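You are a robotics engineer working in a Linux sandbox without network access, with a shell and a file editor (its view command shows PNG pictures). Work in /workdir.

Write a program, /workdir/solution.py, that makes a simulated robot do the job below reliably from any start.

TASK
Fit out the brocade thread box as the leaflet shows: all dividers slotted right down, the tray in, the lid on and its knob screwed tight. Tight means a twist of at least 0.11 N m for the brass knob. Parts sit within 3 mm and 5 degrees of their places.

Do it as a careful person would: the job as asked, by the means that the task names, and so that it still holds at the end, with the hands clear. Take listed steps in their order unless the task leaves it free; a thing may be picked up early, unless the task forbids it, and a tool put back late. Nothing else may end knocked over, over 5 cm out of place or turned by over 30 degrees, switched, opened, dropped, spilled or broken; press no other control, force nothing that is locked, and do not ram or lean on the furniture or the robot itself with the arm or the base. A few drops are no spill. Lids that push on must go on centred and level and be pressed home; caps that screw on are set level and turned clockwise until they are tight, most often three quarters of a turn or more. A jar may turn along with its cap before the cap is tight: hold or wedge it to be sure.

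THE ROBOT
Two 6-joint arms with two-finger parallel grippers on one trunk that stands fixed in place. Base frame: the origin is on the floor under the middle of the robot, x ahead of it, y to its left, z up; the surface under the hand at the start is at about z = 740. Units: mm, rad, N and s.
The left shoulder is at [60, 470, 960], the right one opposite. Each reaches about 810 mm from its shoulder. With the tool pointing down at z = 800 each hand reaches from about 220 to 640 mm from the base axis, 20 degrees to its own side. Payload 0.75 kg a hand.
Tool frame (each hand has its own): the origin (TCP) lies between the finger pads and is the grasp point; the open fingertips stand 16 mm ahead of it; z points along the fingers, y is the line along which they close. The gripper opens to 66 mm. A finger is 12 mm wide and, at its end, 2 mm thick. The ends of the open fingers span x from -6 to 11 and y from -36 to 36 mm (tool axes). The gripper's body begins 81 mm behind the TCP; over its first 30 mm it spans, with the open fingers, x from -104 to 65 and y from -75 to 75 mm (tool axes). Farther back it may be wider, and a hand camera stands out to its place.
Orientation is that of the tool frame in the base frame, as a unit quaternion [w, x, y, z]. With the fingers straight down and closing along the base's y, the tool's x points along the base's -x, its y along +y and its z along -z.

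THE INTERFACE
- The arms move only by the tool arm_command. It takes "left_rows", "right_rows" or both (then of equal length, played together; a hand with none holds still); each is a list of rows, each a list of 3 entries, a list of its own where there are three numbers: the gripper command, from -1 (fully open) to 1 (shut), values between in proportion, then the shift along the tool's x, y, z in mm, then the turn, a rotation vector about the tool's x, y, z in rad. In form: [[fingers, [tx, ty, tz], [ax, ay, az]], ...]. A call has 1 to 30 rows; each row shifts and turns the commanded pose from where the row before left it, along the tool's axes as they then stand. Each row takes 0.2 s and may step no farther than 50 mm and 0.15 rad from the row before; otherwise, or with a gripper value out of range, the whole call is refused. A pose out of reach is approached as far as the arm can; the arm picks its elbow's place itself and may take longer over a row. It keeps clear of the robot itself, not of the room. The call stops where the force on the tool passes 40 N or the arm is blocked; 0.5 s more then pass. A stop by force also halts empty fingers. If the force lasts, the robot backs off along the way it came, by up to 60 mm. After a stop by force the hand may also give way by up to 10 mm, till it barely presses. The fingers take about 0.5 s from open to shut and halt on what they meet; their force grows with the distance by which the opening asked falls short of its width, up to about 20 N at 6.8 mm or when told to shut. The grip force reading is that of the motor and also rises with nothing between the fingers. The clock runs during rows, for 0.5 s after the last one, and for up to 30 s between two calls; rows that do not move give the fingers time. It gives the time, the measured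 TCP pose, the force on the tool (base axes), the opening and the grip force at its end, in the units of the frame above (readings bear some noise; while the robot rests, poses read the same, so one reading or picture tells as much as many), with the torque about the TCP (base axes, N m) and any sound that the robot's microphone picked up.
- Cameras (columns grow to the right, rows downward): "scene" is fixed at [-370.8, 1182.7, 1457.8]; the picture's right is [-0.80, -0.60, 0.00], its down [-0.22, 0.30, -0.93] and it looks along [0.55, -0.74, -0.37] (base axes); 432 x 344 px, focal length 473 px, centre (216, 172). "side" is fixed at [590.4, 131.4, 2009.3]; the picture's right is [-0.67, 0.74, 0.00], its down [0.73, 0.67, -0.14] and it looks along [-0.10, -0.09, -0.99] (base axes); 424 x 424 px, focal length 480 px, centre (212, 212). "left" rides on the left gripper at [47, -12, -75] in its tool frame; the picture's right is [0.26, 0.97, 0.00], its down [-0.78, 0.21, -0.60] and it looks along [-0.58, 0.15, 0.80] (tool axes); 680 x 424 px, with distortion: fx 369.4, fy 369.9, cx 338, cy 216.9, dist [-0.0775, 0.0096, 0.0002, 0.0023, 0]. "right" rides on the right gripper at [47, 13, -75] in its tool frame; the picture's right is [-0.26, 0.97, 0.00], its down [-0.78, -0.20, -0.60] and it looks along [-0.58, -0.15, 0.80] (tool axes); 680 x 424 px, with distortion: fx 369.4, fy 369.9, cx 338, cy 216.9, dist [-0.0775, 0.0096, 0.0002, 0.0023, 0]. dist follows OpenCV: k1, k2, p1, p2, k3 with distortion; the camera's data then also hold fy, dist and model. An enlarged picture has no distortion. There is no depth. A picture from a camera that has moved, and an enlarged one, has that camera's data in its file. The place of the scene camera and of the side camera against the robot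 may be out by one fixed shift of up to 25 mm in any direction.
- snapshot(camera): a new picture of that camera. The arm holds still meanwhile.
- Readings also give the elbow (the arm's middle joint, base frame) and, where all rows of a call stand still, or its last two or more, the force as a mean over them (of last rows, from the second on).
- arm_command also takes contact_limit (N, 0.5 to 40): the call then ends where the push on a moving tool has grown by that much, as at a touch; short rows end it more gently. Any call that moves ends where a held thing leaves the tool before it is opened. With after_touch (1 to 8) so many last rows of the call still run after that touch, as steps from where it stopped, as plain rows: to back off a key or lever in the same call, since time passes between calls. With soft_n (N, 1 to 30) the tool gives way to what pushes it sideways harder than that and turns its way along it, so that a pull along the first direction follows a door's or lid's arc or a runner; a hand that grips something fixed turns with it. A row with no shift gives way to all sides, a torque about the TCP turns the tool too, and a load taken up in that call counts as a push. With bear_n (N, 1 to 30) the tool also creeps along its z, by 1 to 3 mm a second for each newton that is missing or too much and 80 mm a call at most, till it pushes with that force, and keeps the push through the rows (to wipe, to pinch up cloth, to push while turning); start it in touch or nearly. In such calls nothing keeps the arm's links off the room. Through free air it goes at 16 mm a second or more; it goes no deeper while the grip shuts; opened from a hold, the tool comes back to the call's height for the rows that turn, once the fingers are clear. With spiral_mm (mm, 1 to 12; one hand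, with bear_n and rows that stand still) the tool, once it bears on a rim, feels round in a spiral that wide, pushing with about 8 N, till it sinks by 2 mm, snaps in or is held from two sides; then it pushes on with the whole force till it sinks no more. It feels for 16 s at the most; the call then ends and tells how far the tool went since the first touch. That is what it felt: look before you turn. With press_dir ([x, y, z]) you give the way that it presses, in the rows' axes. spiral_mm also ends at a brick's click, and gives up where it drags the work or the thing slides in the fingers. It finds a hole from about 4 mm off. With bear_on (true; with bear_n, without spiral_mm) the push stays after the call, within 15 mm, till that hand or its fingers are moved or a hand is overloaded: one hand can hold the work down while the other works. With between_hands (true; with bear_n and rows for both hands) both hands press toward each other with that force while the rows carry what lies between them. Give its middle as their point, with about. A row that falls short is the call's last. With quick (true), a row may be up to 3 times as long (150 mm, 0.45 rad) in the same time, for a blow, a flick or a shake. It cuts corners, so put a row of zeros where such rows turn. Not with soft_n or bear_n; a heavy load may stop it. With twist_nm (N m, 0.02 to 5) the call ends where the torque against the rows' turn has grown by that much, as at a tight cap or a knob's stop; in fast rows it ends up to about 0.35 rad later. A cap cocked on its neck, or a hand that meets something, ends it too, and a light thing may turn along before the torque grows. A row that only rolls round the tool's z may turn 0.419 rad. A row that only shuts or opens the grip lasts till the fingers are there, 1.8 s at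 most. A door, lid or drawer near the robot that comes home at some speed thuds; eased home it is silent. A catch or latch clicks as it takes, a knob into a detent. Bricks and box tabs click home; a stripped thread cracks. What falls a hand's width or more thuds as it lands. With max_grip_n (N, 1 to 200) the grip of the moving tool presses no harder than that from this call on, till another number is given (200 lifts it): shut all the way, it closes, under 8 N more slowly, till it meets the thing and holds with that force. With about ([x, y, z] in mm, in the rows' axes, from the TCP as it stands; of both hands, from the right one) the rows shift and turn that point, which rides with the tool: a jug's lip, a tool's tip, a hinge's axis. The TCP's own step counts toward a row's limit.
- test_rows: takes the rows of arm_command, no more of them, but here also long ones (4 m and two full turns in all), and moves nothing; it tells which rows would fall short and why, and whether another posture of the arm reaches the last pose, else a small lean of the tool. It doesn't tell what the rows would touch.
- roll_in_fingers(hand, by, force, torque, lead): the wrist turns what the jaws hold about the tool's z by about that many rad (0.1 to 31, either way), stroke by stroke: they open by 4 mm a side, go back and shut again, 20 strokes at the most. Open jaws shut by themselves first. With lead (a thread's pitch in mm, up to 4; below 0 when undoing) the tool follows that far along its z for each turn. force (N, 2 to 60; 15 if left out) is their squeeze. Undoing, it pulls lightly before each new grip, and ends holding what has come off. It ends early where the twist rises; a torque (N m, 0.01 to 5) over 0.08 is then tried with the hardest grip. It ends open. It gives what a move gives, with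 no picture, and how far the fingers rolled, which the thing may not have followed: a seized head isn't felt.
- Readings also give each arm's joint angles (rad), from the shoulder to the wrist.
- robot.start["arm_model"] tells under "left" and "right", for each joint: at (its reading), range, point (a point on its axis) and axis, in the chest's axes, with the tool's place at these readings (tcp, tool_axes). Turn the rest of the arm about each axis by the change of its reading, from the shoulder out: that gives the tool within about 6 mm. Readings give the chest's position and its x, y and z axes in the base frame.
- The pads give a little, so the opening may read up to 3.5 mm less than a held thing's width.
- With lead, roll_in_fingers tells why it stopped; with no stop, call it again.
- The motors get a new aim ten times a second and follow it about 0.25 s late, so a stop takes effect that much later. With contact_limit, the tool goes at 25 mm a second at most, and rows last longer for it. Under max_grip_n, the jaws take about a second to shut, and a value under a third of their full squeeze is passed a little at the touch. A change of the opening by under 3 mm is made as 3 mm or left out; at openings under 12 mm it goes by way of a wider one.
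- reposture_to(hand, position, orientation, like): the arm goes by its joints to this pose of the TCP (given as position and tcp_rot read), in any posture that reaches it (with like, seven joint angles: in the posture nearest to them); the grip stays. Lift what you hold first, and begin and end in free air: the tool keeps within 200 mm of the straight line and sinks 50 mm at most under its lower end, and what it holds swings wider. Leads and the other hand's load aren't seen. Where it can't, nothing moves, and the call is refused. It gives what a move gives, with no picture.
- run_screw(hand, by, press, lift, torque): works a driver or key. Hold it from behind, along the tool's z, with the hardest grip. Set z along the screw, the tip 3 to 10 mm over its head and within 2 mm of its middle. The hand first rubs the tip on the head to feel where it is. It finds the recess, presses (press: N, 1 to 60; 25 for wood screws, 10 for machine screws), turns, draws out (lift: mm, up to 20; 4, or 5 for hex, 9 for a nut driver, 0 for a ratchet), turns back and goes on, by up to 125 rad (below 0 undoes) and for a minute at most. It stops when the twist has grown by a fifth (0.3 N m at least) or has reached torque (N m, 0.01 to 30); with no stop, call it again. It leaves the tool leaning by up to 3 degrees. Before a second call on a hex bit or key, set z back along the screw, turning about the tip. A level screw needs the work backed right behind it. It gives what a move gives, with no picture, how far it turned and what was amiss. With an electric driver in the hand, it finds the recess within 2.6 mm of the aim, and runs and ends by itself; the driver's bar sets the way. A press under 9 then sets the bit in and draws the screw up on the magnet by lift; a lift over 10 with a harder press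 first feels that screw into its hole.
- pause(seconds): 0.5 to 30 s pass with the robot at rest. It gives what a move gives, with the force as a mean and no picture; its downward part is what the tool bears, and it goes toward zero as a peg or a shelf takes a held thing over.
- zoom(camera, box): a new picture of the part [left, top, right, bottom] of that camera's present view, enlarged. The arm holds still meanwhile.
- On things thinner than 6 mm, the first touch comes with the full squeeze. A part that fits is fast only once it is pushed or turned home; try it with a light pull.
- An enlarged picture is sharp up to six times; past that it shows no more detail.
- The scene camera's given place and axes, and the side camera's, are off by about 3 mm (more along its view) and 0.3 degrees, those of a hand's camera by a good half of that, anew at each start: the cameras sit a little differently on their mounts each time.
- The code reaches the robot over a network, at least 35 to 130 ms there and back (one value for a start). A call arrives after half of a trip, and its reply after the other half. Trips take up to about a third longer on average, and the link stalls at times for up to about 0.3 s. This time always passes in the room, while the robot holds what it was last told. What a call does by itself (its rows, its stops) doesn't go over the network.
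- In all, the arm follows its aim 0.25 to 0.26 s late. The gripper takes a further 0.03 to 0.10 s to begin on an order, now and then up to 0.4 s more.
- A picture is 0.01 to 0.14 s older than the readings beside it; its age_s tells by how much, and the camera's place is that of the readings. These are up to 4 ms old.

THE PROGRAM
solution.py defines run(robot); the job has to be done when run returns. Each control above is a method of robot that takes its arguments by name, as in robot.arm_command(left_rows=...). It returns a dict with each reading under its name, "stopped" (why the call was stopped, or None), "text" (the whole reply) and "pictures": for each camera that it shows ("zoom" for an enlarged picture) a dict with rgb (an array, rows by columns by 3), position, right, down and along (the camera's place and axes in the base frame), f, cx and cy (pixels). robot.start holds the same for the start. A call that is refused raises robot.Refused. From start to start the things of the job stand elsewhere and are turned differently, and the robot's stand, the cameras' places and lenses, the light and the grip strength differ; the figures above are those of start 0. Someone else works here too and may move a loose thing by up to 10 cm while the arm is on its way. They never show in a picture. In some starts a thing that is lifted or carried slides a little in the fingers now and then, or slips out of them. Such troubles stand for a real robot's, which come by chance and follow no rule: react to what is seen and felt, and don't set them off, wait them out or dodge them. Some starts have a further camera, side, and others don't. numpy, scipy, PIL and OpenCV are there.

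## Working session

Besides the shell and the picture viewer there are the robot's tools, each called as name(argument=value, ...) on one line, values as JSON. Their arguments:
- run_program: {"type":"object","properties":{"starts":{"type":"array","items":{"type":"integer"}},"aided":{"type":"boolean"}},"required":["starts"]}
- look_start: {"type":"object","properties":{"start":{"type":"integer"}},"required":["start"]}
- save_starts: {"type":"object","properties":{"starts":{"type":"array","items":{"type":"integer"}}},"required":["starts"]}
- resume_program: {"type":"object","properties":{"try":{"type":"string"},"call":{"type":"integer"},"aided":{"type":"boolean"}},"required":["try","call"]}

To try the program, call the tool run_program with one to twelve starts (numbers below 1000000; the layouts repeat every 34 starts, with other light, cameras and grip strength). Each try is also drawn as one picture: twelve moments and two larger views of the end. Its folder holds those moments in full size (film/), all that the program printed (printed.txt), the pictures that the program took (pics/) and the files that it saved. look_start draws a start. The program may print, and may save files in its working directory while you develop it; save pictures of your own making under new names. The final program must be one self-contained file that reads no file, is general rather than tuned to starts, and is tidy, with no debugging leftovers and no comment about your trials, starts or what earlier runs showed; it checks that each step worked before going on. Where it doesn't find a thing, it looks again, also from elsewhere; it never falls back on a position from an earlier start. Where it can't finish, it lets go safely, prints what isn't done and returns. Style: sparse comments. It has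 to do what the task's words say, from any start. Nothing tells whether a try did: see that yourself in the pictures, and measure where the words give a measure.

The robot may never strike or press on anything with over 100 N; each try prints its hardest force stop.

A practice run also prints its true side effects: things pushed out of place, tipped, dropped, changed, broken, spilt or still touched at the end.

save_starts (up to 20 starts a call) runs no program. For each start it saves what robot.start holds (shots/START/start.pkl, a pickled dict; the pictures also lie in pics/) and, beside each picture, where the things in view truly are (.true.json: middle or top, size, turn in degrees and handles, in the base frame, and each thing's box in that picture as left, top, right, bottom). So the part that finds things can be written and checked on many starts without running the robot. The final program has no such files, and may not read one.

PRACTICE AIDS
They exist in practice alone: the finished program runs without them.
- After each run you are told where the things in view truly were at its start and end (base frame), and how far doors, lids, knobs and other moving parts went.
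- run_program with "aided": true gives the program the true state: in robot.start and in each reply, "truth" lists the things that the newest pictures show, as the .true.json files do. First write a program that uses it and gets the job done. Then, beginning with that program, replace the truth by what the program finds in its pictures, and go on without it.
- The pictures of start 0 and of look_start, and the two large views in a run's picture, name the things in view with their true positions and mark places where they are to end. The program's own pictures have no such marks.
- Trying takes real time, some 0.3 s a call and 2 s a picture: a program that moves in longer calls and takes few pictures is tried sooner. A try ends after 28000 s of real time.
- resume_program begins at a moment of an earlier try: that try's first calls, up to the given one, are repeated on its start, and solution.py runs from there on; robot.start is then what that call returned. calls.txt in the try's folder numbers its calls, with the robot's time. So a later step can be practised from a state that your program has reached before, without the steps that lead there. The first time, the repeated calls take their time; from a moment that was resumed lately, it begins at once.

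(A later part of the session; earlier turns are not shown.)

View /tmp/m.png

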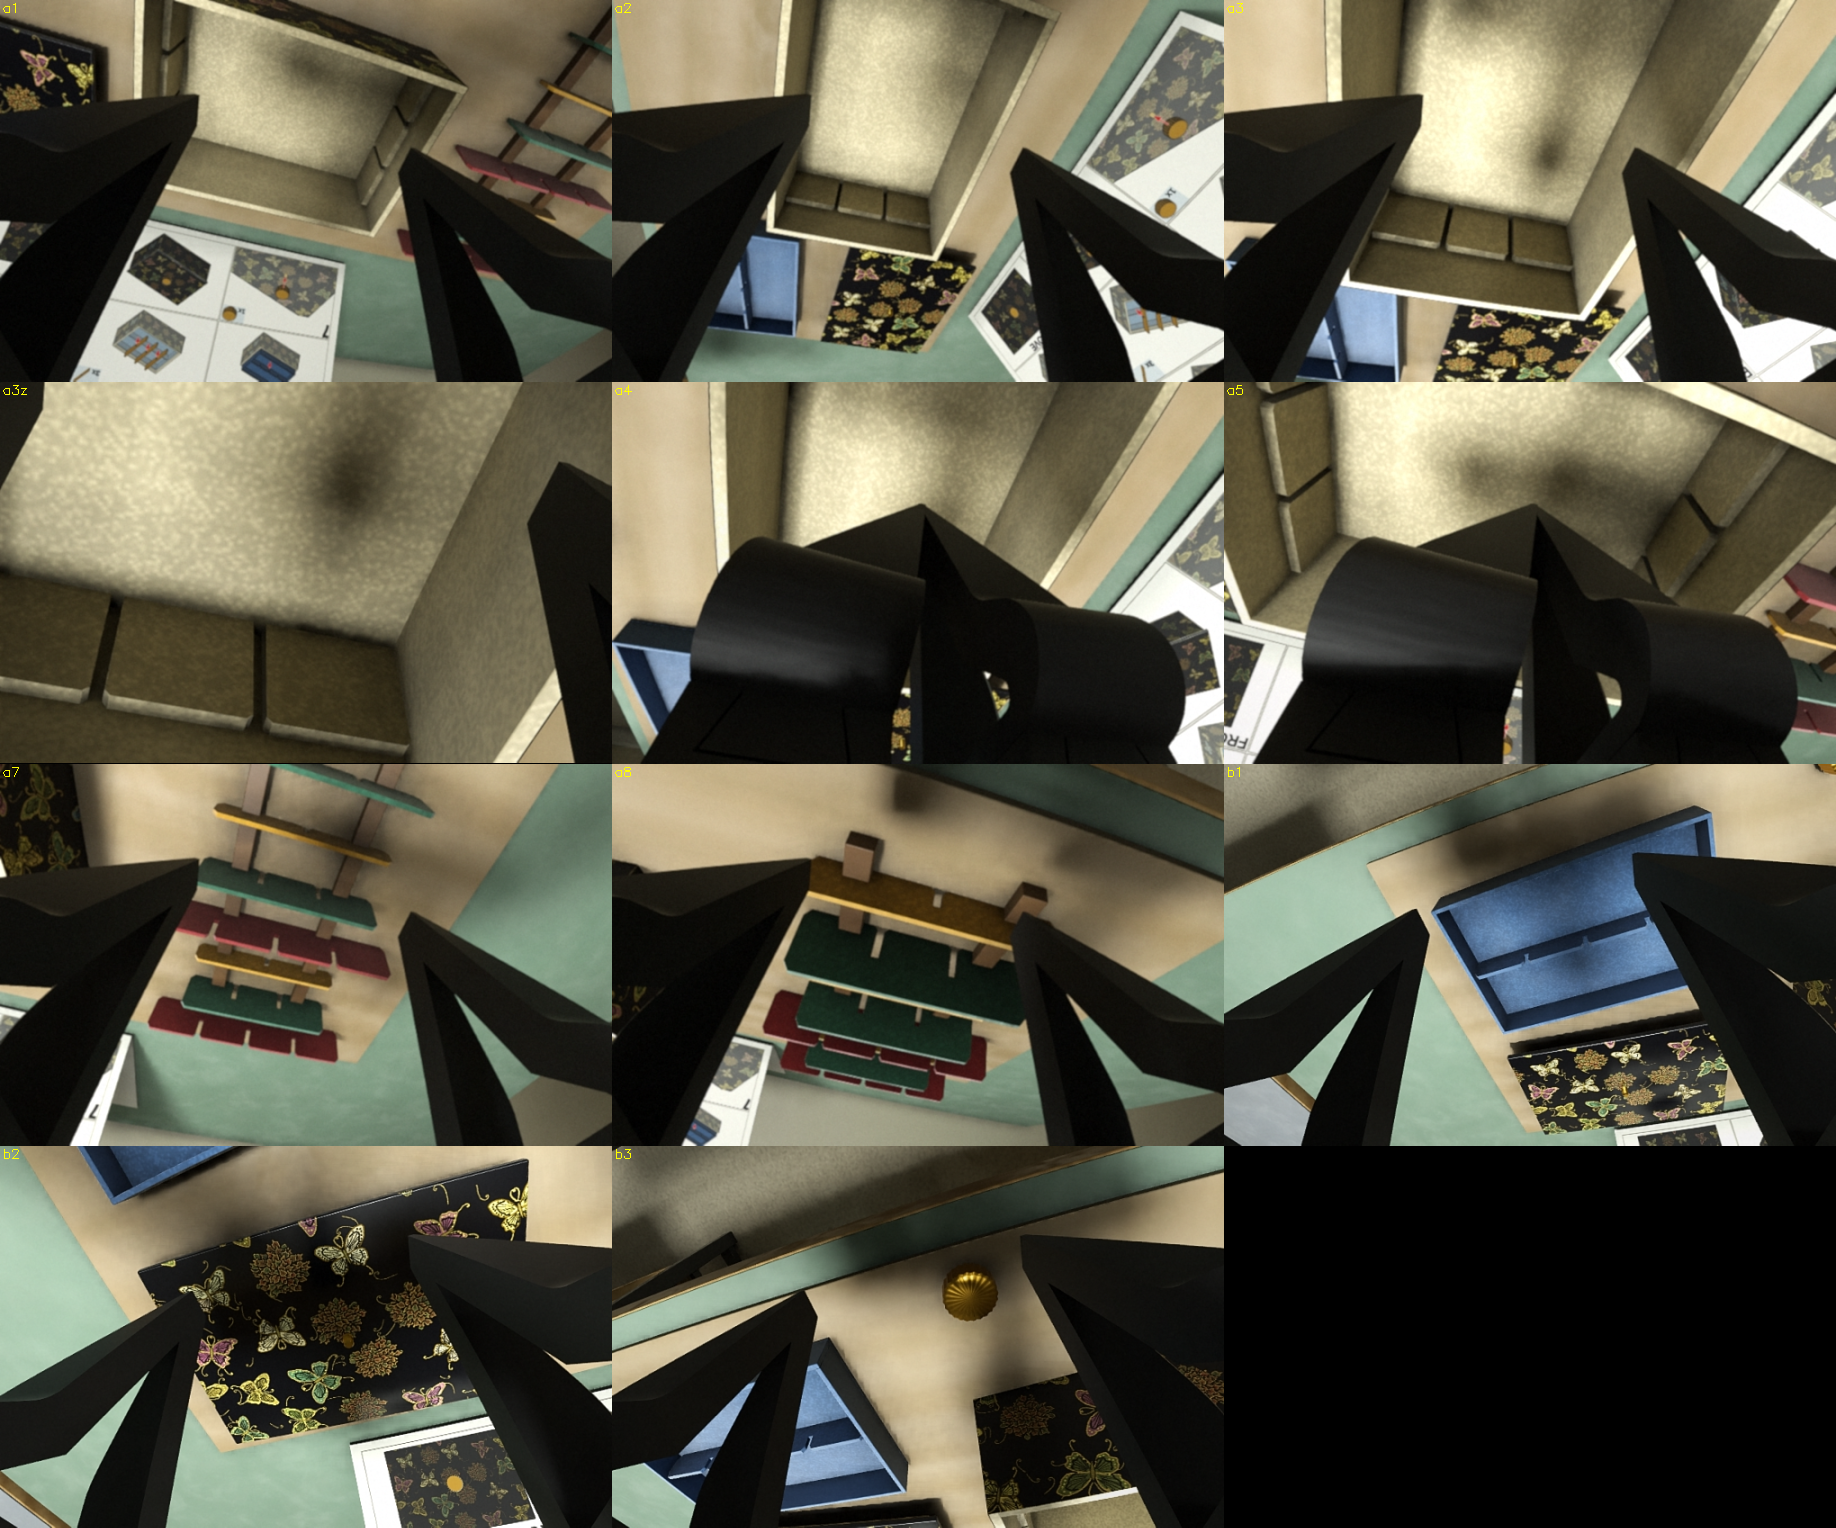

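```bash
cd /workdir; cat > lib0.py <<'E'
import numpy as np, cv2, pickle, time
from scipy.spatial.transform import Rotation as Rot
np.set_printoptions(precision=2,suppress=True,linewidth=200)
def quatR(q): return Rot.from_quat([q[1],q[2],q[3],q[0]]).as_matrix()
def rv(v): return cv2.Rodrigues(np.asarray(v,float))[0]
def logR(R): return Rot.from_matrix(R).as_rotvec()
DOWN=np.diag([-1.,1,-1])
def toolR(yaw=0,lean=0,roll=0):
    return rv([0,0,np.radians(yaw)])@DOWN@rv([0,-np.radians(lean),0])@rv([np.radians(roll),0,0])
def mkT(p,R):
    T=np.eye(4); T[:3,:3]=R; T[:3,3]=p; return T
USED=[0,1,3,4,5,6]
class Kin:
    def __init__(s,start,h):
        m=start['arm_model'][h]; C=np.array(start['chest axes']).T; c=np.array(start['chest position'])
        s.at=np.array(m['at'])[USED]; s.rng=np.array(m['range'])[USED]
        s.pt=np.array(m['point'])[USED]@C.T+c; ax=np.array(m['axis'])[USED]@C.T; s.ax=ax/np.linalg.norm(ax,axis=1)[:,None]
        U,_,V=np.linalg.svd(C@np.array(m['tool_axes']).T)
        s.T0=mkT(C@np.array(m['tcp'])+c,U@V)
    def fk(s,q,jac=False):
        T=np.eye(4); P=[];A=[]
        for i in range(6):
            P.append(T[:3,:3]@s.pt[i]+T[:3,3]); A.append(T[:3,:3]@s.ax[i])
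            R=rv(s.ax[i]*(q[i]-s.at[i])); T=T@mkT(s.pt[i]-R@s.pt[i],R)
        T=T@s.T0
        if not jac: return T
        A=np.array(A); return T,np.vstack([np.cross(A,T[:3,3]-np.array(P)).T,A.T])
    def ik(s,T,q):
        q=np.array(q,float)
        for _ in range(60):
            F,J=s.fk(q,True); e=np.r_[T[:3,3]-F[:3,3],200*logR(T[:3,:3]@F[:3,:3].T)]; J[3:]*=200
            if np.abs(e).max()<1e-3: break
            d=np.linalg.solve(J.T@J+4*np.eye(6),J.T@e); q+=d*min(1,0.3/np.abs(d).max())
        return q,np.abs(e).max()
class Rig:
    def __init__(s,robot):
        s.robot=robot; s.r=robot.start; s.g={'left':-1.,'right':-1.}; s.log=[]
        s.truth=robot.start.get('truth')
        s.kin={h:Kin(robot.start,h) for h in s.g}
        s.aim={h:s.kin[h].T0.copy() for h in s.g}
    def T(s,h): return mkT(s.r[h+'_position'],quatR(s.r[h+'_tcp_rot']))
    def qr(s,h): return np.array(s.r[h+'_joint angles'])[USED]
    def q(s,h): return s.kin[h].ik(s.T(h),s.qr(h))[0]
    def qa(s,h): return s.kin[h].ik(s.aim[h],s.qr(h))[0]
    def rec(s,h,tag):
        s.log.append(dict(tag=tag,h=h,t=s.r['t'],aim=s.aim[h].copy(),T=s.T(h),q=s.q(h),qr=s.qr(h),qa=s.qa(h),F=s.r[h+'_force'],M=s.r[h+'_ft_torque']))
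        d=s.log[-1]
        print(f"{tag:10s} t {d['t']:6.1f} perr",d['T'][:3,3]-d['aim'][:3,3],'qerr',(d['q']-d['qa'])*1000,'F',d['F'],d['M'])
    def cmd(s,h,rows,**k):
        r=s.robot.arm_command(**{h+'_rows':[[float(a),[float(x) for x in b],[float(x) for x in c]] for a,b,c in rows]},**k)
        s.r=r; s.g[h]=rows[-1][0]
        for a,b,c in rows: s.aim[h]=s.aim[h]@mkT(b,rv(c))
        if r['stopped']: print('STOP',r['stopped'])
        return r
    def rows(s,h,T,step=40,astep=0.12,T0=None):
        if T0 is None: T0=s.aim[h]
        p0,R0,p,R=T0[:3,3],T0[:3,:3],T[:3,3],T[:3,:3]
        w=logR(R0.T@R); n=int(max(1,np.ceil(np.linalg.norm(p-p0)/step),np.ceil(np.linalg.norm(w)/astep)))
        return [[s.g[h],(R0@rv(w*i/n)).T@(p-p0)/n,w/n] for i in range(n)]
    def move(s,h,p,R=None,step=40,astep=0.12,tag='move',**k):
        T=p if R is None else mkT(p,R)
        rows=s.rows(h,T,step,astep)
        for i in range(0,len(rows),30): r=s.cmd(h,rows[i:i+30],**k)
        s.rec(h,tag)
        return r
    def pause(s,h,t,tag='pause'):
        s.r=s.robot.pause(seconds=t); s.rec(h,tag)
    def grip(s,h,v,**k): return s.cmd(h,[[v,[0,0,0],[0,0,0]]],**k)
    def pic(s,cam,name,box=None):
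        r=s.robot.snapshot(camera=cam) if box is None else s.robot.zoom(camera=cam,box=[float(b) for b in box])
        p=list(r['pictures'].values())[0]
        cv2.imwrite(name+'.png',p['rgb'][:,:,::-1])
        if 'truth' in r: s.truth=r['truth']
        pickle.dump(dict(pic=p,cam=cam,read={k:v for k,v in s.r.items() if k not in('pictures','truth')},truth=r.get('truth')),open(name+'.pkl','wb'))
        return p
    def thing(s,n): return [t for t in s.truth if t['name']==n]
E
cat > exp.py <<'E'
def run(robot):
    g=Rig(robot); h='left'; K=g.kin[h]
    g.rec(h,'start')
    g.move('right',[300,-300,1000],toolR(0))
    g.move(h,[430,90,880],toolR(-90))
    for t in (0.5,0.5,1,2,4,8): g.pause(h,t)
    q0=g.qa(h)
    for j in range(6):
        for d in [5,10,15,20,30,25,20,15,10,0,-10,-20,0]:
            q=q0.copy(); q[j]+=d/1000
            g.move(h,K.fk(q),tag=f'j{j} {d}')
        g.pause(h,2); g.pause(h,4)
    pickle.dump(g.log,open('log.pkl','wb'))
E
cat lib0.py exp.py > solution.py
```

```text
(no output)
```

run_program(starts=[28], aided=true)

```text
start 28: the program ran to its end; ended at 129 s after 98 calls; force stops 0; side effects: none; picture: runs/005_start28/film.png
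truly, at the start (base frame, mm): low divider middle [315.0, 350.0, 757.0], turned -90.0 degrees; cross divider middle [355.0, 350.0, 766.0], turned -90.0 degrees; low divider middle [395.0, 350.0, 757.0], turned -90.0 degrees; cross divider middle [435.0, 350.0, 766.0], turned -90.0 degrees; long divider middle [475.0, 350.0, 766.0], turned -90.0 degrees; low divider middle [515.0, 350.0, 757.0], turned -90.0 degrees; cross divider middle [555.0, 350.0, 766.0], turned -90.0 degrees; long divider middle [595.0, 350.0, 766.0], turned -90.0 degrees; lift-out tray middle [365.0, -170.0, 759.0], turned -87.0 degrees; brocade lid middle [545.0, -170.0, 768.0], turned -92.0 degrees; brass knob middle [286.0, 6.0, 755.0], turned -95.0 degrees; brocade thread box middle [475.0, 90.0, 785.0], turned -90.0 degrees; cartonnage board middle [455.0, 90.0, 749.0], turned -90.0 degrees
truly, at the end (base frame, mm): low divider middle [315.0, 350.0, 757.0], turned -90.0 degrees; cross divider middle [355.0, 350.0, 766.0], turned -90.0 degrees; low divider middle [395.0, 350.0, 757.0], turned -90.0 degrees; cross divider middle [435.0, 350.0, 766.0], turned -90.0 degrees; long divider middle [475.0, 350.0, 766.0], turned -90.0 degrees; low divider middle [515.0, 350.0, 757.0], turned -90.0 degrees; cross divider middle [555.0, 350.0, 766.0], turned -90.0 degrees; long divider middle [595.0, 350.0, 766.0], turned -90.0 degrees; lift-out tray middle [365.0, -170.0, 759.0], turned -87.0 degrees; brocade lid middle [545.0, -170.0, 768.0], turned -92.0 degrees; brass knob middle [286.0, 6.0, 755.0], turned -95.0 degrees; brocade thread box middle [475.0, 90.0, 785.0], turned -90.0 degrees; cartonnage board middle [455.0, 90.0, 749.0], turned -90.0 degrees; thread box leaflet middle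 [769.0, 12.0, 873.0], turned -91.0 degrees
1  1.43 -3.31] qerr [ -1.39  12.52 -11.49  -6.15  11.04  -1.35] F [0.8, -1.7, 1.2] [0.08, 0.06, 0.0]
j4 -20     t  103.7 perr [ 0.71  2.06 -3.24] qerr [-1.38 10.53 -8.19 -6.26 11.73 -2.69] F [0.0, -0.7, 0.9] [0.09, 0.07, -0.01]
j4 0       t  104.4 perr [ 2.3  0.5 -3.5] qerr [-1.52 11.76 -9.41 -6.12  1.72 -1.48] F [-0.4, 0.3, 0.3] [-0.14, -0.09, 0.01]
pause      t  107.0 perr [ 1.3  1.2 -3.3] qerr [-1.11  9.95 -6.77 -6.07  4.9  -1.09] F [-0.9, 1.2, -1.0] [-0.1, -0.04, 0.03]
pause      t  111.6 perr [ 1.4  1.2 -3.2] qerr [ -0.5   11.76 -10.41  -8.09   8.75  -0.03] F [-0.2, 0.5, -0.1] [-0.1, -0.03, 0.0]
j5 5       t  112.3 perr [ 1.4  1.2 -3.2] qerr [ -0.5   11.76 -10.41  -8.08   8.75  -5.04] F [-0.7, 0.9, -0.4] [-0.07, -0.03, 0.04]
j5 10      t  113.1 perr [ 1.2  1.  -3.2] qerr [ -1.47  11.74 -10.4   -3.98   8.7  -10.55] F [0.5, 0.4, -0.1] [-0.05, -0.09, -0.05]
j5 15      t  113.9 perr [ 1.3  1.6 -3.8] qerr [-0.91 10.96 -6.88 -8.04  6.06 -6.95] F [2.1, -2.4, 1.3] [0.05, 0.1, 0.02]
j5 20      t  114.7 perr [ 0.9  1.8 -4. ] qerr [ -0.65  11.08  -6.4   -8.     7.47 -10.28] F [-1.0, 0.3, 0.0] [-0.08, -0.14, -0.05]
j5 30      t  115.5 perr [ 1.1  2.2 -4.1] qerr [-0.73 10.69 -5.34 -9.94  6.92 -2.93] F [2.0, -2.1, 0.9] [0.06, 0.05, 0.03]
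j5 25      t  116.2 perr [ 1.1  2.2 -4.1] qerr [-0.73 10.69 -5.34 -9.94  6.92  2.07] F [0.8, -0.3, 0.8] [-0.02, 0.01, -0.01]
j5 20      t  117.1 perr [ 0.4  1.5 -4. ] qerr [-1.12 12.11 -8.28 -3.79 10.27 -3.27] F [-1.2, 0.4, 0.4] [-0.01, 0.0, 0.01]
j5 15      t  117.9 perr [ 0.9  2.  -4. ] qerr [-0.94 10.54 -5.42 -7.93  7.07  5.73] F [0.2, 0.4, -0.1] [-0.04, 0.01, 0.0]
j5 10      t  118.7 perr [ 1.2  2.3 -4.2] qerr [ -0.98  10.75  -5.1  -10.     6.58   8.35] F [-1.0, -1.5, 0.2] [-0.01, 0.02, 0.01]
j5 0       t  119.5 perr [ 0.4  1.5 -4. ] qerr [-1.06 10.45 -5.28 -3.96  6.86 -1.54] F [0.3, -0.1, 0.2] [0.02, 0.04, 0.02]
j5 -10     t  120.3 perr [ 1.1  2.2 -4.1] qerr [ -0.66  10.56  -5.09 -10.15   6.64   6.08] F [0.0, -0.8, -0.2] [0.01, 0.05, 0.0]
j5 -20     t  121.3 perr [ 0.5  1.6 -4.3] qerr [-1.27  9.1  -1.78 -4.12  2.68 -2.92] F [-1.5, 0.0, 1.5] [-0.02, 0.04, 0.02]
j5 0       t  122.0 perr [ 0.9  2.  -4.3] qerr [-0.88 10.74 -4.75 -8.11  6.08 -6.03] F [0.5, 0.2, -1.0] [-0.02, 0.03, 0.02]
pause      t  124.7 perr [ 0.9  2.  -4.3] qerr [-0.88 10.74 -4.75 -8.11  6.08 -6.03] F [0.7, 0.0, -0.2] [0.01, 0.01, -0.01]
pause      t  129.3 perr [ 0.8  2.  -4.3] qerr [-0.74 10.46 -4.24 -8.11  5.85 -5.89] F [-0.1, -0.2, 0.5] [0.01, 0.05, -0.01]
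```

```bash
cd /workdir; cat $(ls -d runs/* | tail -1)/printed.txt | cut -c1-170
```

```text
start      t    0.0 perr [ 0.  -0.1 -0.1] qerr [ 0.82  0.34 -0.02 -0.83 -0.01  1.34] F [-0.6, 0.0, 1.1] [0.01, -0.02, -0.04]
move       t    2.4 perr [ 0.9  0.7 -0.1] qerr [-6.92  2.18 -1.82 10.75 -2.79 -9.31] F [2.9, 1.5, 1.2] [-0.04, 0.1, 0.04]
move       t    5.8 perr [-0.1  4.2 -2.1] qerr [-3.17 -6.88 19.74 -6.13 -8.78  4.02] F [-3.6, 3.4, -0.3] [-0.07, -0.11, -0.01]
pause      t    6.9 perr [ 0.4  3.7 -2. ] qerr [-3.18 -4.2  14.52 -6.14 -6.25  1.16] F [-3.5, 4.2, 0.7] [-0.06, -0.09, 0.0]
pause      t    7.9 perr [ 0.4  3.6 -1.6] qerr [-3.04 -4.31 13.37 -6.13 -4.98  1.28] F [-3.7, 2.6, 0.1] [-0.05, -0.05, 0.0]
pause      t    9.5 perr [ 0.5  3.4 -1.5] qerr [-2.92 -3.57 11.67 -6.13 -4.02  1.4 ] F [-2.3, 3.6, -0.4] [-0.08, -0.08, 0.0]
pause      t   12.1 perr [ 0.5  3.2 -1.6] qerr [-2.65 -2.9  10.8  -6.13 -3.82  1.67] F [-2.4, 2.7, -0.2] [-0.06, -0.09, 0.02]
pause      t   16.6 perr [ 0.6  2.7 -1.9] qerr [-2.13 -0.9   8.19 -6.13 -3.2   2.19] F [-1.7, 2.0, 0.7] [-0.02, -0.07, -0.01]
pause      t   25.2 perr [ 0.5  2.5 -2.3] qerr [-1.73 -0.21  8.3  -6.13 -4.01  2.59] F [-1.8, 1.7, 0.2] [0.01, -0.03, 0.03]
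j0 5       t   26.0 perr [ 1.5   3.65 -2.7 ] qerr [-5.34 -0.34  9.91 -4.07 -5.51  0.66] F [-2.1, 2.3, -0.6] [-0.01, -0.07, -0.01]
j0 10      t   26.8 perr [ 1.92  3.88 -2.6 ] qerr [-6.21  1.56  6.11 -4.02 -1.6   1.93] F [-2.5, 2.3, -0.6] [-0.01, -0.08, 0.01]
j0 15      t   27.5 perr [ 1.74  3.61 -2.4 ] qerr [-6.36  1.55  5.44 -1.96 -0.95 -2.2 ] F [-2.5, 3.6, -0.3] [-0.04, -0.07, -0.02]
j0 20      t   28.3 perr [ 0.97  3.72 -2.5 ] qerr [ -2.44   0.87   7.07 -10.12   0.29   0.19] F [-3.5, 3.8, -0.1] [-0.1, -0.08, 0.01]
j0 30      t   29.1 perr [ 2.46  3.73 -1.1 ] qerr [-5.98  1.73  0.65 -6.03  3.76 -2.84] F [-3.4, 4.4, -0.8] [-0.03, -0.12, 0.01]
j0 25      t   29.9 perr [ 0.51  1.63 -1.  ] qerr [-0.59  2.52 -1.13 -6.02  4.75 -2.47] F [-2.9, 3.5, -1.0] [-0.04, -0.06, 0.01]
j0 20      t   30.6 perr [ 0.27  1.32 -0.9 ] qerr [ 0.13  2.67 -1.74 -6.04  5.2  -3.91] F [-1.1, 2.0, 0.8] [-0.01, -0.03, 0.01]
j0 15      t   31.4 perr [ 0.34  1.21 -1.  ] qerr [-0.55  1.67  0.41 -4.04  2.   -4.39] F [-2.2, 1.8, 0.7] [0.01, -0.05, -0.04]
j0 10      t   32.2 perr [ 0.32  0.98 -1.1 ] qerr [-0.24  3.98 -3.45 -4.02  5.53 -4.85] F [-2.1, 1.5, -0.4] [0.07, 0.01, -0.01]
j0 0       t   33.1 perr [ 0.8  1.  -1.1] qerr [-0.9   3.69 -2.93 -4.08  3.28 -5.6 ] F [-0.4, -0.1, 0.6] [0.07, 0.1, 0.03]
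j0 -10     t   33.8 perr [ 0.32  0.88 -1.2 ] qerr [-0.1   6.02 -6.81 -4.07  8.81 -6.34] F [-3.3, 3.5, 0.4] [-0.09, -0.06, -0.01]
j0 -20     t   34.6 perr [ 0.57  1.22 -1.  ] qerr [-0.9   5.6  -6.75 -4.11  9.14 -5.8 ] F [-1.6, 2.0, 1.5] [0.03, 0.03, 0.03]
j0 0       t   35.4 perr [ 2.7  2.1 -1.1] qerr [-4.91  5.89 -6.94 -4.08  5.09 -3.96] F [-2.0, 2.9, 0.1] [0.05, -0.03, -0.03]
pause      t   37.9 perr [ 2.5  1.7 -1.2] qerr [-4.12  6.57 -7.84 -4.08  5.31 -3.17] F [-2.3, 1.1, -0.6] [-0.01, -0.05, 0.02]
pause      t   42.5 perr [ 2.6  1.3 -1.3] qerr [ -3.72   8.1  -10.3   -4.07   6.23  -2.78] F [-2.0, 1.9, 0.2] [0.01, -0.02, -0.01]
j1 5       t   43.3 perr [2.48 1.41 1.25] qerr [-3.72  2.53 -8.91 -4.05  7.41 -2.78] F [-1.9, 1.2, 0.9] [0.01, 0.02, -0.02]
j1 10      t   44.0 perr [2.08 1.61 0.9 ] qerr [-3.46  1.95 -6.63 -3.99  6.72 -2.52] F [-1.4, 1.4, 0.1] [0.02, 0.08, -0.03]
j1 15      t   44.8 perr [2.48 1.5  2.65] qerr [-3.87 -0.83 -7.59 -3.97  7.46 -2.93] F [-0.9, -0.4, 1.9] [0.08, 0.11, 0.02]
j1 20      t   45.6 perr [2.59 2.58 0.09] qerr [-3.97  3.07 -5.86 -7.99  6.88 -2.05] F [-3.3, 3.7, -0.4] [-0.11, -0.04, -0.03]
j1 30      t   46.4 perr [2.24 2.21 0.97] qerr [-3.83  2.16 -7.25 -5.77  9.16  0.4 ] F [-2.1, 3.1, 1.1] [-0.03, -0.05, -0.02]
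j1 25      t   47.1 perr [ 1.91  2.45 -0.57] qerr [ -3.71   7.89 -12.33  -5.73  15.52   0.48] F [-4.4, 3.7, 0.1] [-0.05, -0.13, 0.05]
j1 20      t   47.9 perr [ 2.19  2.28 -3.71] qerr [ -3.09  13.33 -11.51  -7.82  10.28   1.63] F [1.5, -2.4, -0.1] [0.08, 0.07, -0.03]
j1 15      t   48.6 perr [ 1.68  2.9  -7.45] qerr [-3.22 18.1  -7.28 -7.83  6.29  1.54] F [0.5, -1.2, -1.0] [-0.01, -0.08, 0.0]
j1 10      t   49.4 perr [  0.78   3.81 -10.1 ] qerr [-3.21 21.31 -3.94 -7.8   6.73  1.54] F [-2.0, 1.4, -1.1] [-0.05, -0.09, -0.02]
j1 0       t   50.2 perr [  0.1   4.5 -15.2] qerr [-3.22 32.14 -6.12 -7.77 10.08  1.51] F [0.1, 0.0, -1.9] [-0.09, -0.07, 0.0]
j1 -10     t   51.1 perr [ -0.04   3.95 -16.41] qerr [-2.28 35.56 -8.31 -7.84 10.86  2.43] F [1.9, -1.9, -1.9] [-0.02, -0.04, 0.0]
j1 -20     t   51.8 perr [  0.26   3.67 -15.22] qerr [-2.23 32.1  -6.18 -8.03  8.2   2.49] F [3.3, -2.7, -0.9] [-0.04, -0.01, 0.0]
j1 0       t   52.6 perr [ 1.7  2.1 -5.5] qerr [-2.1  13.95 -6.5  -8.06  4.66  2.64] F [3.2, -3.0, 0.4] [0.09, 0.06, 0.01]
pause      t   55.2 perr [ 1.5  2.3 -5.9] qerr [-2.1  13.23 -3.8  -8.07  2.68  2.67] F [2.8, -2.1, 0.4] [0.1, 0.08, 0.02]
pause      t   59.8 perr [ 1.3  2.7 -6.4] qerr [-2.35 12.03  0.11 -8.08 -0.03  2.44] F [1.0, -2.0, 0.6] [0.03, 0.07, 0.0]
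j2 5       t   60.5 perr [ 1.45  1.93 -4.85] qerr [-2.31 12.3  -5.7  -5.96  4.48  1.95] F [-0.1, 0.6, -0.7] [-0.01, -0.07, -0.02]
j2 10      t   61.3 perr [ 1.8   1.45 -4.7 ] qerr [-1.42 12.17 -5.95 -7.98  1.89  3.35] F [2.9, -2.8, 0.6] [0.11, 0.05, -0.02]
j2 15      t   62.0 perr [ 2.56  0.36 -3.36] qerr [ -1.77  11.98 -10.27  -5.93   1.37   2.5 ] F [0.9, -1.4, 0.7] [0.04, -0.03, -0.02]
j2 20      t   62.8 perr [ 2.32  0.78 -3.23] qerr [-2.03 10.83 -8.58 -5.85  1.84  2.24] F [-0.1, -1.1, -0.5] [-0.07, -0.04, 0.01]
j2 30      t   63.6 perr [ 1.46  1.48 -4.78] qerr [-1.88 11.4  -4.11 -5.66  0.8   2.39] F [2.4, -2.8, -0.2] [0.02, 0.13, -0.01]
j2 25      t   64.4 perr [ 0.39  2.58 -6.6 ] qerr [-1.87 11.29  2.47 -5.66 -0.68  2.4 ] F [-0.9, 0.5, -1.3] [-0.1, -0.04, 0.0]
j2 20      t   65.1 perr [ 0.42  2.78 -4.73] qerr [-2.16 11.08 -3.61 -5.68  8.62  2.06] F [-1.9, 2.0, -0.9] [-0.01, -0.02, -0.02]
j2 15      t   65.9 perr [-0.14  3.06 -4.86] qerr [-1.77 11.18 -3.33 -5.69 11.24  2.44] F [-2.0, 2.1, -0.3] [0.03, -0.04, -0.01]
j2 10      t   66.7 perr [ 0.6   2.35 -3.2 ] qerr [-1.78 11.1  -9.04 -5.8  14.02  2.41] F [-0.9, 0.9, 0.5] [0.03, 0.04, -0.02]
j2 0       t   67.5 perr [ 0.6  2.4 -5.1] qerr [-1.78 11.19 -2.81 -5.97  5.71  2.47] F [1.3, -1.0, 1.5] [0.07, 0.09, -0.02]
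j2 -10     t   68.2 perr [-0.28  3.03 -5.33] qerr [-1.39 10.2  -0.33 -6.05  8.22  2.85] F [-1.1, 1.4, -1.3] [-0.05, -0.07, -0.02]
j2 -20     t   69.0 perr [-1.24  3.84 -7.78] qerr [-1.87 10.56  7.27 -4.08  4.22  1.91] F [-0.7, 1.4, -0.1] [0.05, 0.11, -0.04]
j2 0       t   69.8 perr [ 1.   1.4 -4.7] qerr [-0.99 11.56 -4.9  -6.02  3.43  3.28] F [2.4, -1.7, 1.3] [0.09, 0.07, -0.01]
pause      t   72.3 perr [ 0.8  1.6 -5. ] qerr [-0.98 10.73 -2.34 -6.03  1.71  3.3 ] F [1.9, -1.6, 0.5] [0.1, 0.03, -0.06]
pause      t   76.9 perr [ 1.   1.8 -4.9] qerr [-0.76 10.64 -2.51 -8.08  2.    4.01] F [0.2, 0.1, -0.7] [-0.04, -0.05, 0.02]
j3 5       t   77.7 perr [ 1.    2.88 -4.  ] qerr [ -1.11   9.81  -4.07 -10.96   8.35   3.11] F [-1.9, 2.9, -0.7] [-0.08, -0.11, 0.0]
j3 10      t   78.5 perr [ 0.89  2.66 -3.91] qerr [-1.11  9.98 -4.75 -9.8   8.77  1.67] F [-1.0, 1.2, -0.2] [0.02, 0.02, 0.03]
j3 15      t   79.2 perr [ 0.98  2.83 -4.02] qerr [ -1.16   9.79  -4.05 -10.67   8.2    3.47] F [-1.8, 0.6, -0.5] [0.04, 0.01, 0.03]
j3 20      t   80.0 perr [ 1.18  2.91 -3.93] qerr [-1.95  9.93 -4.63 -9.51  8.55  2.64] F [-2.0, 1.1, -0.5] [0.04, -0.05, -0.02]
j3 30      t   80.8 perr [ 1.56  3.28 -4.18] qerr [ -1.57  11.76  -7.2  -13.3   11.22   3.01] F [-0.1, 0.0, -0.6] [0.05, 0.03, 0.01]
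j3 25      t   81.5 perr [ 0.77  2.59 -4.16] qerr [-1.43 11.48 -6.69 -8.3  10.98  3.14] F [0.2, 0.1, 0.0] [0.07, 0.02, -0.01]
j3 20      t   82.3 perr [ 0.08  1.71 -4.13] qerr [-1.91 12.03 -7.68 -1.28 11.4   0.78] F [-2.2, 1.9, 0.5] [-0.01, -0.05, -0.01]
j3 15      t   83.1 perr [-0.02  1.33 -3.92] qerr [-1.6  11.08 -6.69 -0.41  9.41  2.04] F [-2.2, 2.1, -0.3] [-0.01, 0.0, -0.02]
j3 10      t   83.9 perr [ 1.29  1.46 -3.81] qerr [-0.8  11.22 -7.38 -7.8   6.14  1.5 ] F [0.6, -0.7, 1.1] [0.07, 0.13, -0.02]
j3 0       t   84.8 perr [ 1.   1.2 -4. ] qerr [-1.47 11.39 -7.01 -3.99  5.65 -1.94] F [2.3, -1.8, -0.4] [0.0, 0.05, 0.02]
j3 -10     t   85.6 perr [-0.49  1.95 -4.51] qerr [-1.11 12.1  -6.46 -2.11 12.51 -1.12] F [-3.0, 2.8, -1.3] [-0.1, -0.06, 0.0]
j3 -20     t   86.4 perr [-0.49  2.1  -4.64] qerr [-1.2  11.92 -5.65 -2.4  12.01 -1.62] F [1.2, -0.5, -0.7] [0.03, 0.08, 0.04]
j3 0       t   87.2 perr [ 1.1  2.5 -4.5] qerr [ -1.06  10.11  -2.9  -10.14   4.91  -1.48] F [1.1, -1.2, -0.5] [0.05, 0.02, -0.03]
pause      t   89.8 perr [ 0.6  2.1 -4.5] qerr [-0.61  9.84 -2.41 -8.08  4.67 -1.52] F [-0.1, 0.0, 0.4] [0.02, -0.05, 0.02]
pause      t   94.4 perr [ 0.6  2.2 -4.5] qerr [-1.5  11.14 -4.78 -6.01  7.71 -2.92] F [0.3, -0.3, -0.4] [0.01, -0.05, 0.0]
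j4 5       t   95.2 perr [ 1.3   1.38 -4.5 ] qerr [-1.37 11.43 -5.31 -6.01  2.95 -2.79] F [0.4, -0.2, -0.7] [0.0, -0.03, 0.02]
j4 10      t   96.0 perr [ 1.49  0.87 -4.51] qerr [-0.98 11.05 -4.61 -5.96 -0.38 -0.99] F [0.8, -0.3, -0.4] [-0.06, -0.07, 0.0]
j4 15      t   96.7 perr [ 0.49  1.75 -4.22] qerr [-1.59 11.04 -5.43 -3.77  7.42 -2.16] F [-0.3, 1.0, -0.5] [-0.1, -0.06, 0.02]
j4 20      t   97.5 perr [ 1.19  1.14 -4.24] qerr [-1.72 10.75 -4.91 -3.77  2.18 -2.29] F [3.3, -2.1, 0.4] [0.01, 0.05, 0.02]
j4 30      t   98.3 perr [ 0.88  1.4  -4.39] qerr [-1.73 10.92 -4.59 -3.6   3.72 -0.95] F [-1.5, 2.0, -0.3] [-0.06, -0.05, 0.0]
j4 25      t   99.0 perr [ 0.58  1.42 -3.36] qerr [-0.59 11.46 -9.06 -5.61 10.68  0.63] F [-2.8, 3.1, -1.1] [-0.08, -0.06, -0.03]
j4 20      t   99.8 perr [ 0.89  1.44 -3.54] qerr [-0.97  9.98 -5.86 -5.76  5.93 -1.1 ] F [1.2, -1.1, 0.9] [0.09, 0.07, -0.01]
j4 15      t  100.6 perr [ 0.39  1.95 -3.22] qerr [-0.97 10.84 -8.45 -5.79 12.68 -2.51] F [-3.7, 2.8, -0.8] [-0.05, -0.08, 0.03]
j4 10      t  101.3 perr [ 0.69  1.57 -3.11] qerr [ -0.85  11.85 -10.76  -5.84  12.97  -0.96] F [1.3, -1.5, 0.9] [0.09, 0.1, 0.02]
j4 0       t  102.1 perr [-0.3  2.6 -3.1] qerr [-1.59 10.88 -9.06 -3.88 18.22 -3.54] F [-2.5, 2.4, 0.1] [0.09, 0.07, -0.01]
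j4 -10     t  102.9 perr [ 1.31  1.43 -3.31] qerr [ -1.39  12.52 -11.49  -6.15  11.04  -1.35] F [0.8, -1.7, 1.2] [0.08, 0.06, 0.0]
j4 -20     t  103.7 perr [ 0.71  2.06 -3.24] qerr [-1.38 10.53 -8.19 -6.26 11.73 -2.69] F [0.0, -0.7, 0.9] [0.09, 0.07, -0.01]
j4 0       t  104.4 perr [ 2.3  0.5 -3.5] qerr [-1.52 11.76 -9.41 -6.12  1.72 -1.48] F [-0.4, 0.3, 0.3] [-0.14, -0.09, 0.01]
pause      t  107.0 perr [ 1.3  1.2 -3.3] qerr [-1.11  9.95 -6.77 -6.07  4.9  -1.09] F [-0.9, 1.2, -1.0] [-0.1, -0.04, 0.03]
pause      t  111.6 perr [ 1.4  1.2 -3.2] qerr [ -0.5   11.76 -10.41  -8.09   8.75  -0.03] F [-0.2, 0.5, -0.1] [-0.1, -0.03, 0.0]
j5 5       t  112.3 perr [ 1.4  1.2 -3.2] qerr [ -0.5   11.76 -10.41  -8.08   8.75  -5.04] F [-0.7, 0.9, -0.4] [-0.07, -0.03, 0.04]
j5 10      t  113.1 perr [ 1.2  1.  -3.2] qerr [ -1.47  11.74 -10.4   -3.98   8.7  -10.55] F [0.5, 0.4, -0.1] [-0.05, -0.09, -0.05]
j5 15      t  113.9 perr [ 1.3  1.6 -3.8] qerr [-0.91 10.96 -6.88 -8.04  6.06 -6.95] F [2.1, -2.4, 1.3] [0.05, 0.1, 0.02]
j5 20      t  114.7 perr [ 0.9  1.8 -4. ] qerr [ -0.65  11.08  -6.4   -8.     7.47 -10.28] F [-1.0, 0.3, 0.0] [-0.08, -0.14, -0.05]
j5 30      t  115.5 perr [ 1.1  2.2 -4.1] qerr [-0.73 10.69 -5.34 -9.94  6.92 -2.93] F [2.0, -2.1, 0.9] [0.06, 0.05, 0.03]
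j5 25      t  116.2 perr [ 1.1  2.2 -4.1] qerr [-0.73 10.69 -5.34 -9.94  6.92  2.07] F [0.8, -0.3, 0.8] [-0.02, 0.01, -0.01]
j5 20      t  117.1 perr [ 0.4  1.5 -4. ] qerr [-1.12 12.11 -8.28 -3.79 10.27 -3.27] F [-1.2, 0.4, 0.4] [-0.01, 0.0, 0.01]
j5 15      t  117.9 perr [ 0.9  2.  -4. ] qerr [-0.94 10.54 -5.42 -7.93  7.07  5.73] F [0.2, 0.4, -0.1] [-0.04, 0.01, 0.0]
j5 10      t  118.7 perr [ 1.2  2.3 -4.2] qerr [ -0.98  10.75  -5.1  -10.     6.58   8.35] F [-1.0, -1.5, 0.2] [-0.01, 0.02, 0.01]
j5 0       t  119.5 perr [ 0.4  1.5 -4. ] qerr [-1.06 10.45 -5.28 -3.96  6.86 -1.54] F [0.3, -0.1, 0.2] [0.02, 0.04, 0.02]
j5 -10     t  120.3 perr [ 1.1  2.2 -4.1] qerr [ -0.66  10.56  -5.09 -10.15   6.64   6.08] F [0.0, -0.8, -0.2] [0.01, 0.05, 0.0]
j5 -20     t  121.3 perr [ 0.5  1.6 -4.3] qerr [-1.27  9.1  -1.78 -4.12  2.68 -2.92] F [-1.5, 0.0, 1.5] [-0.02, 0.04, 0.02]
j5 0       t  122.0 perr [ 0.9  2.  -4.3] qerr [-0.88 10.74 -4.75 -8.11  6.08 -6.03] F [0.5, 0.2, -1.0] [-0.02, 0.03, 0.02]
pause      t  124.7 perr [ 0.9  2.  -4.3] qerr [-0.88 10.74 -4.75 -8.11  6.08 -6.03] F [0.7, 0.0, -0.2] [0.01, 0.01, -0.01]
pause      t  129.3 perr [ 0.8  2.  -4.3] qerr [-0.74 10.46 -4.24 -8.11  5.85 -5.89] F [-0.1, -0.2, 0.5] [0.01, 0.05, -0.01]
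```

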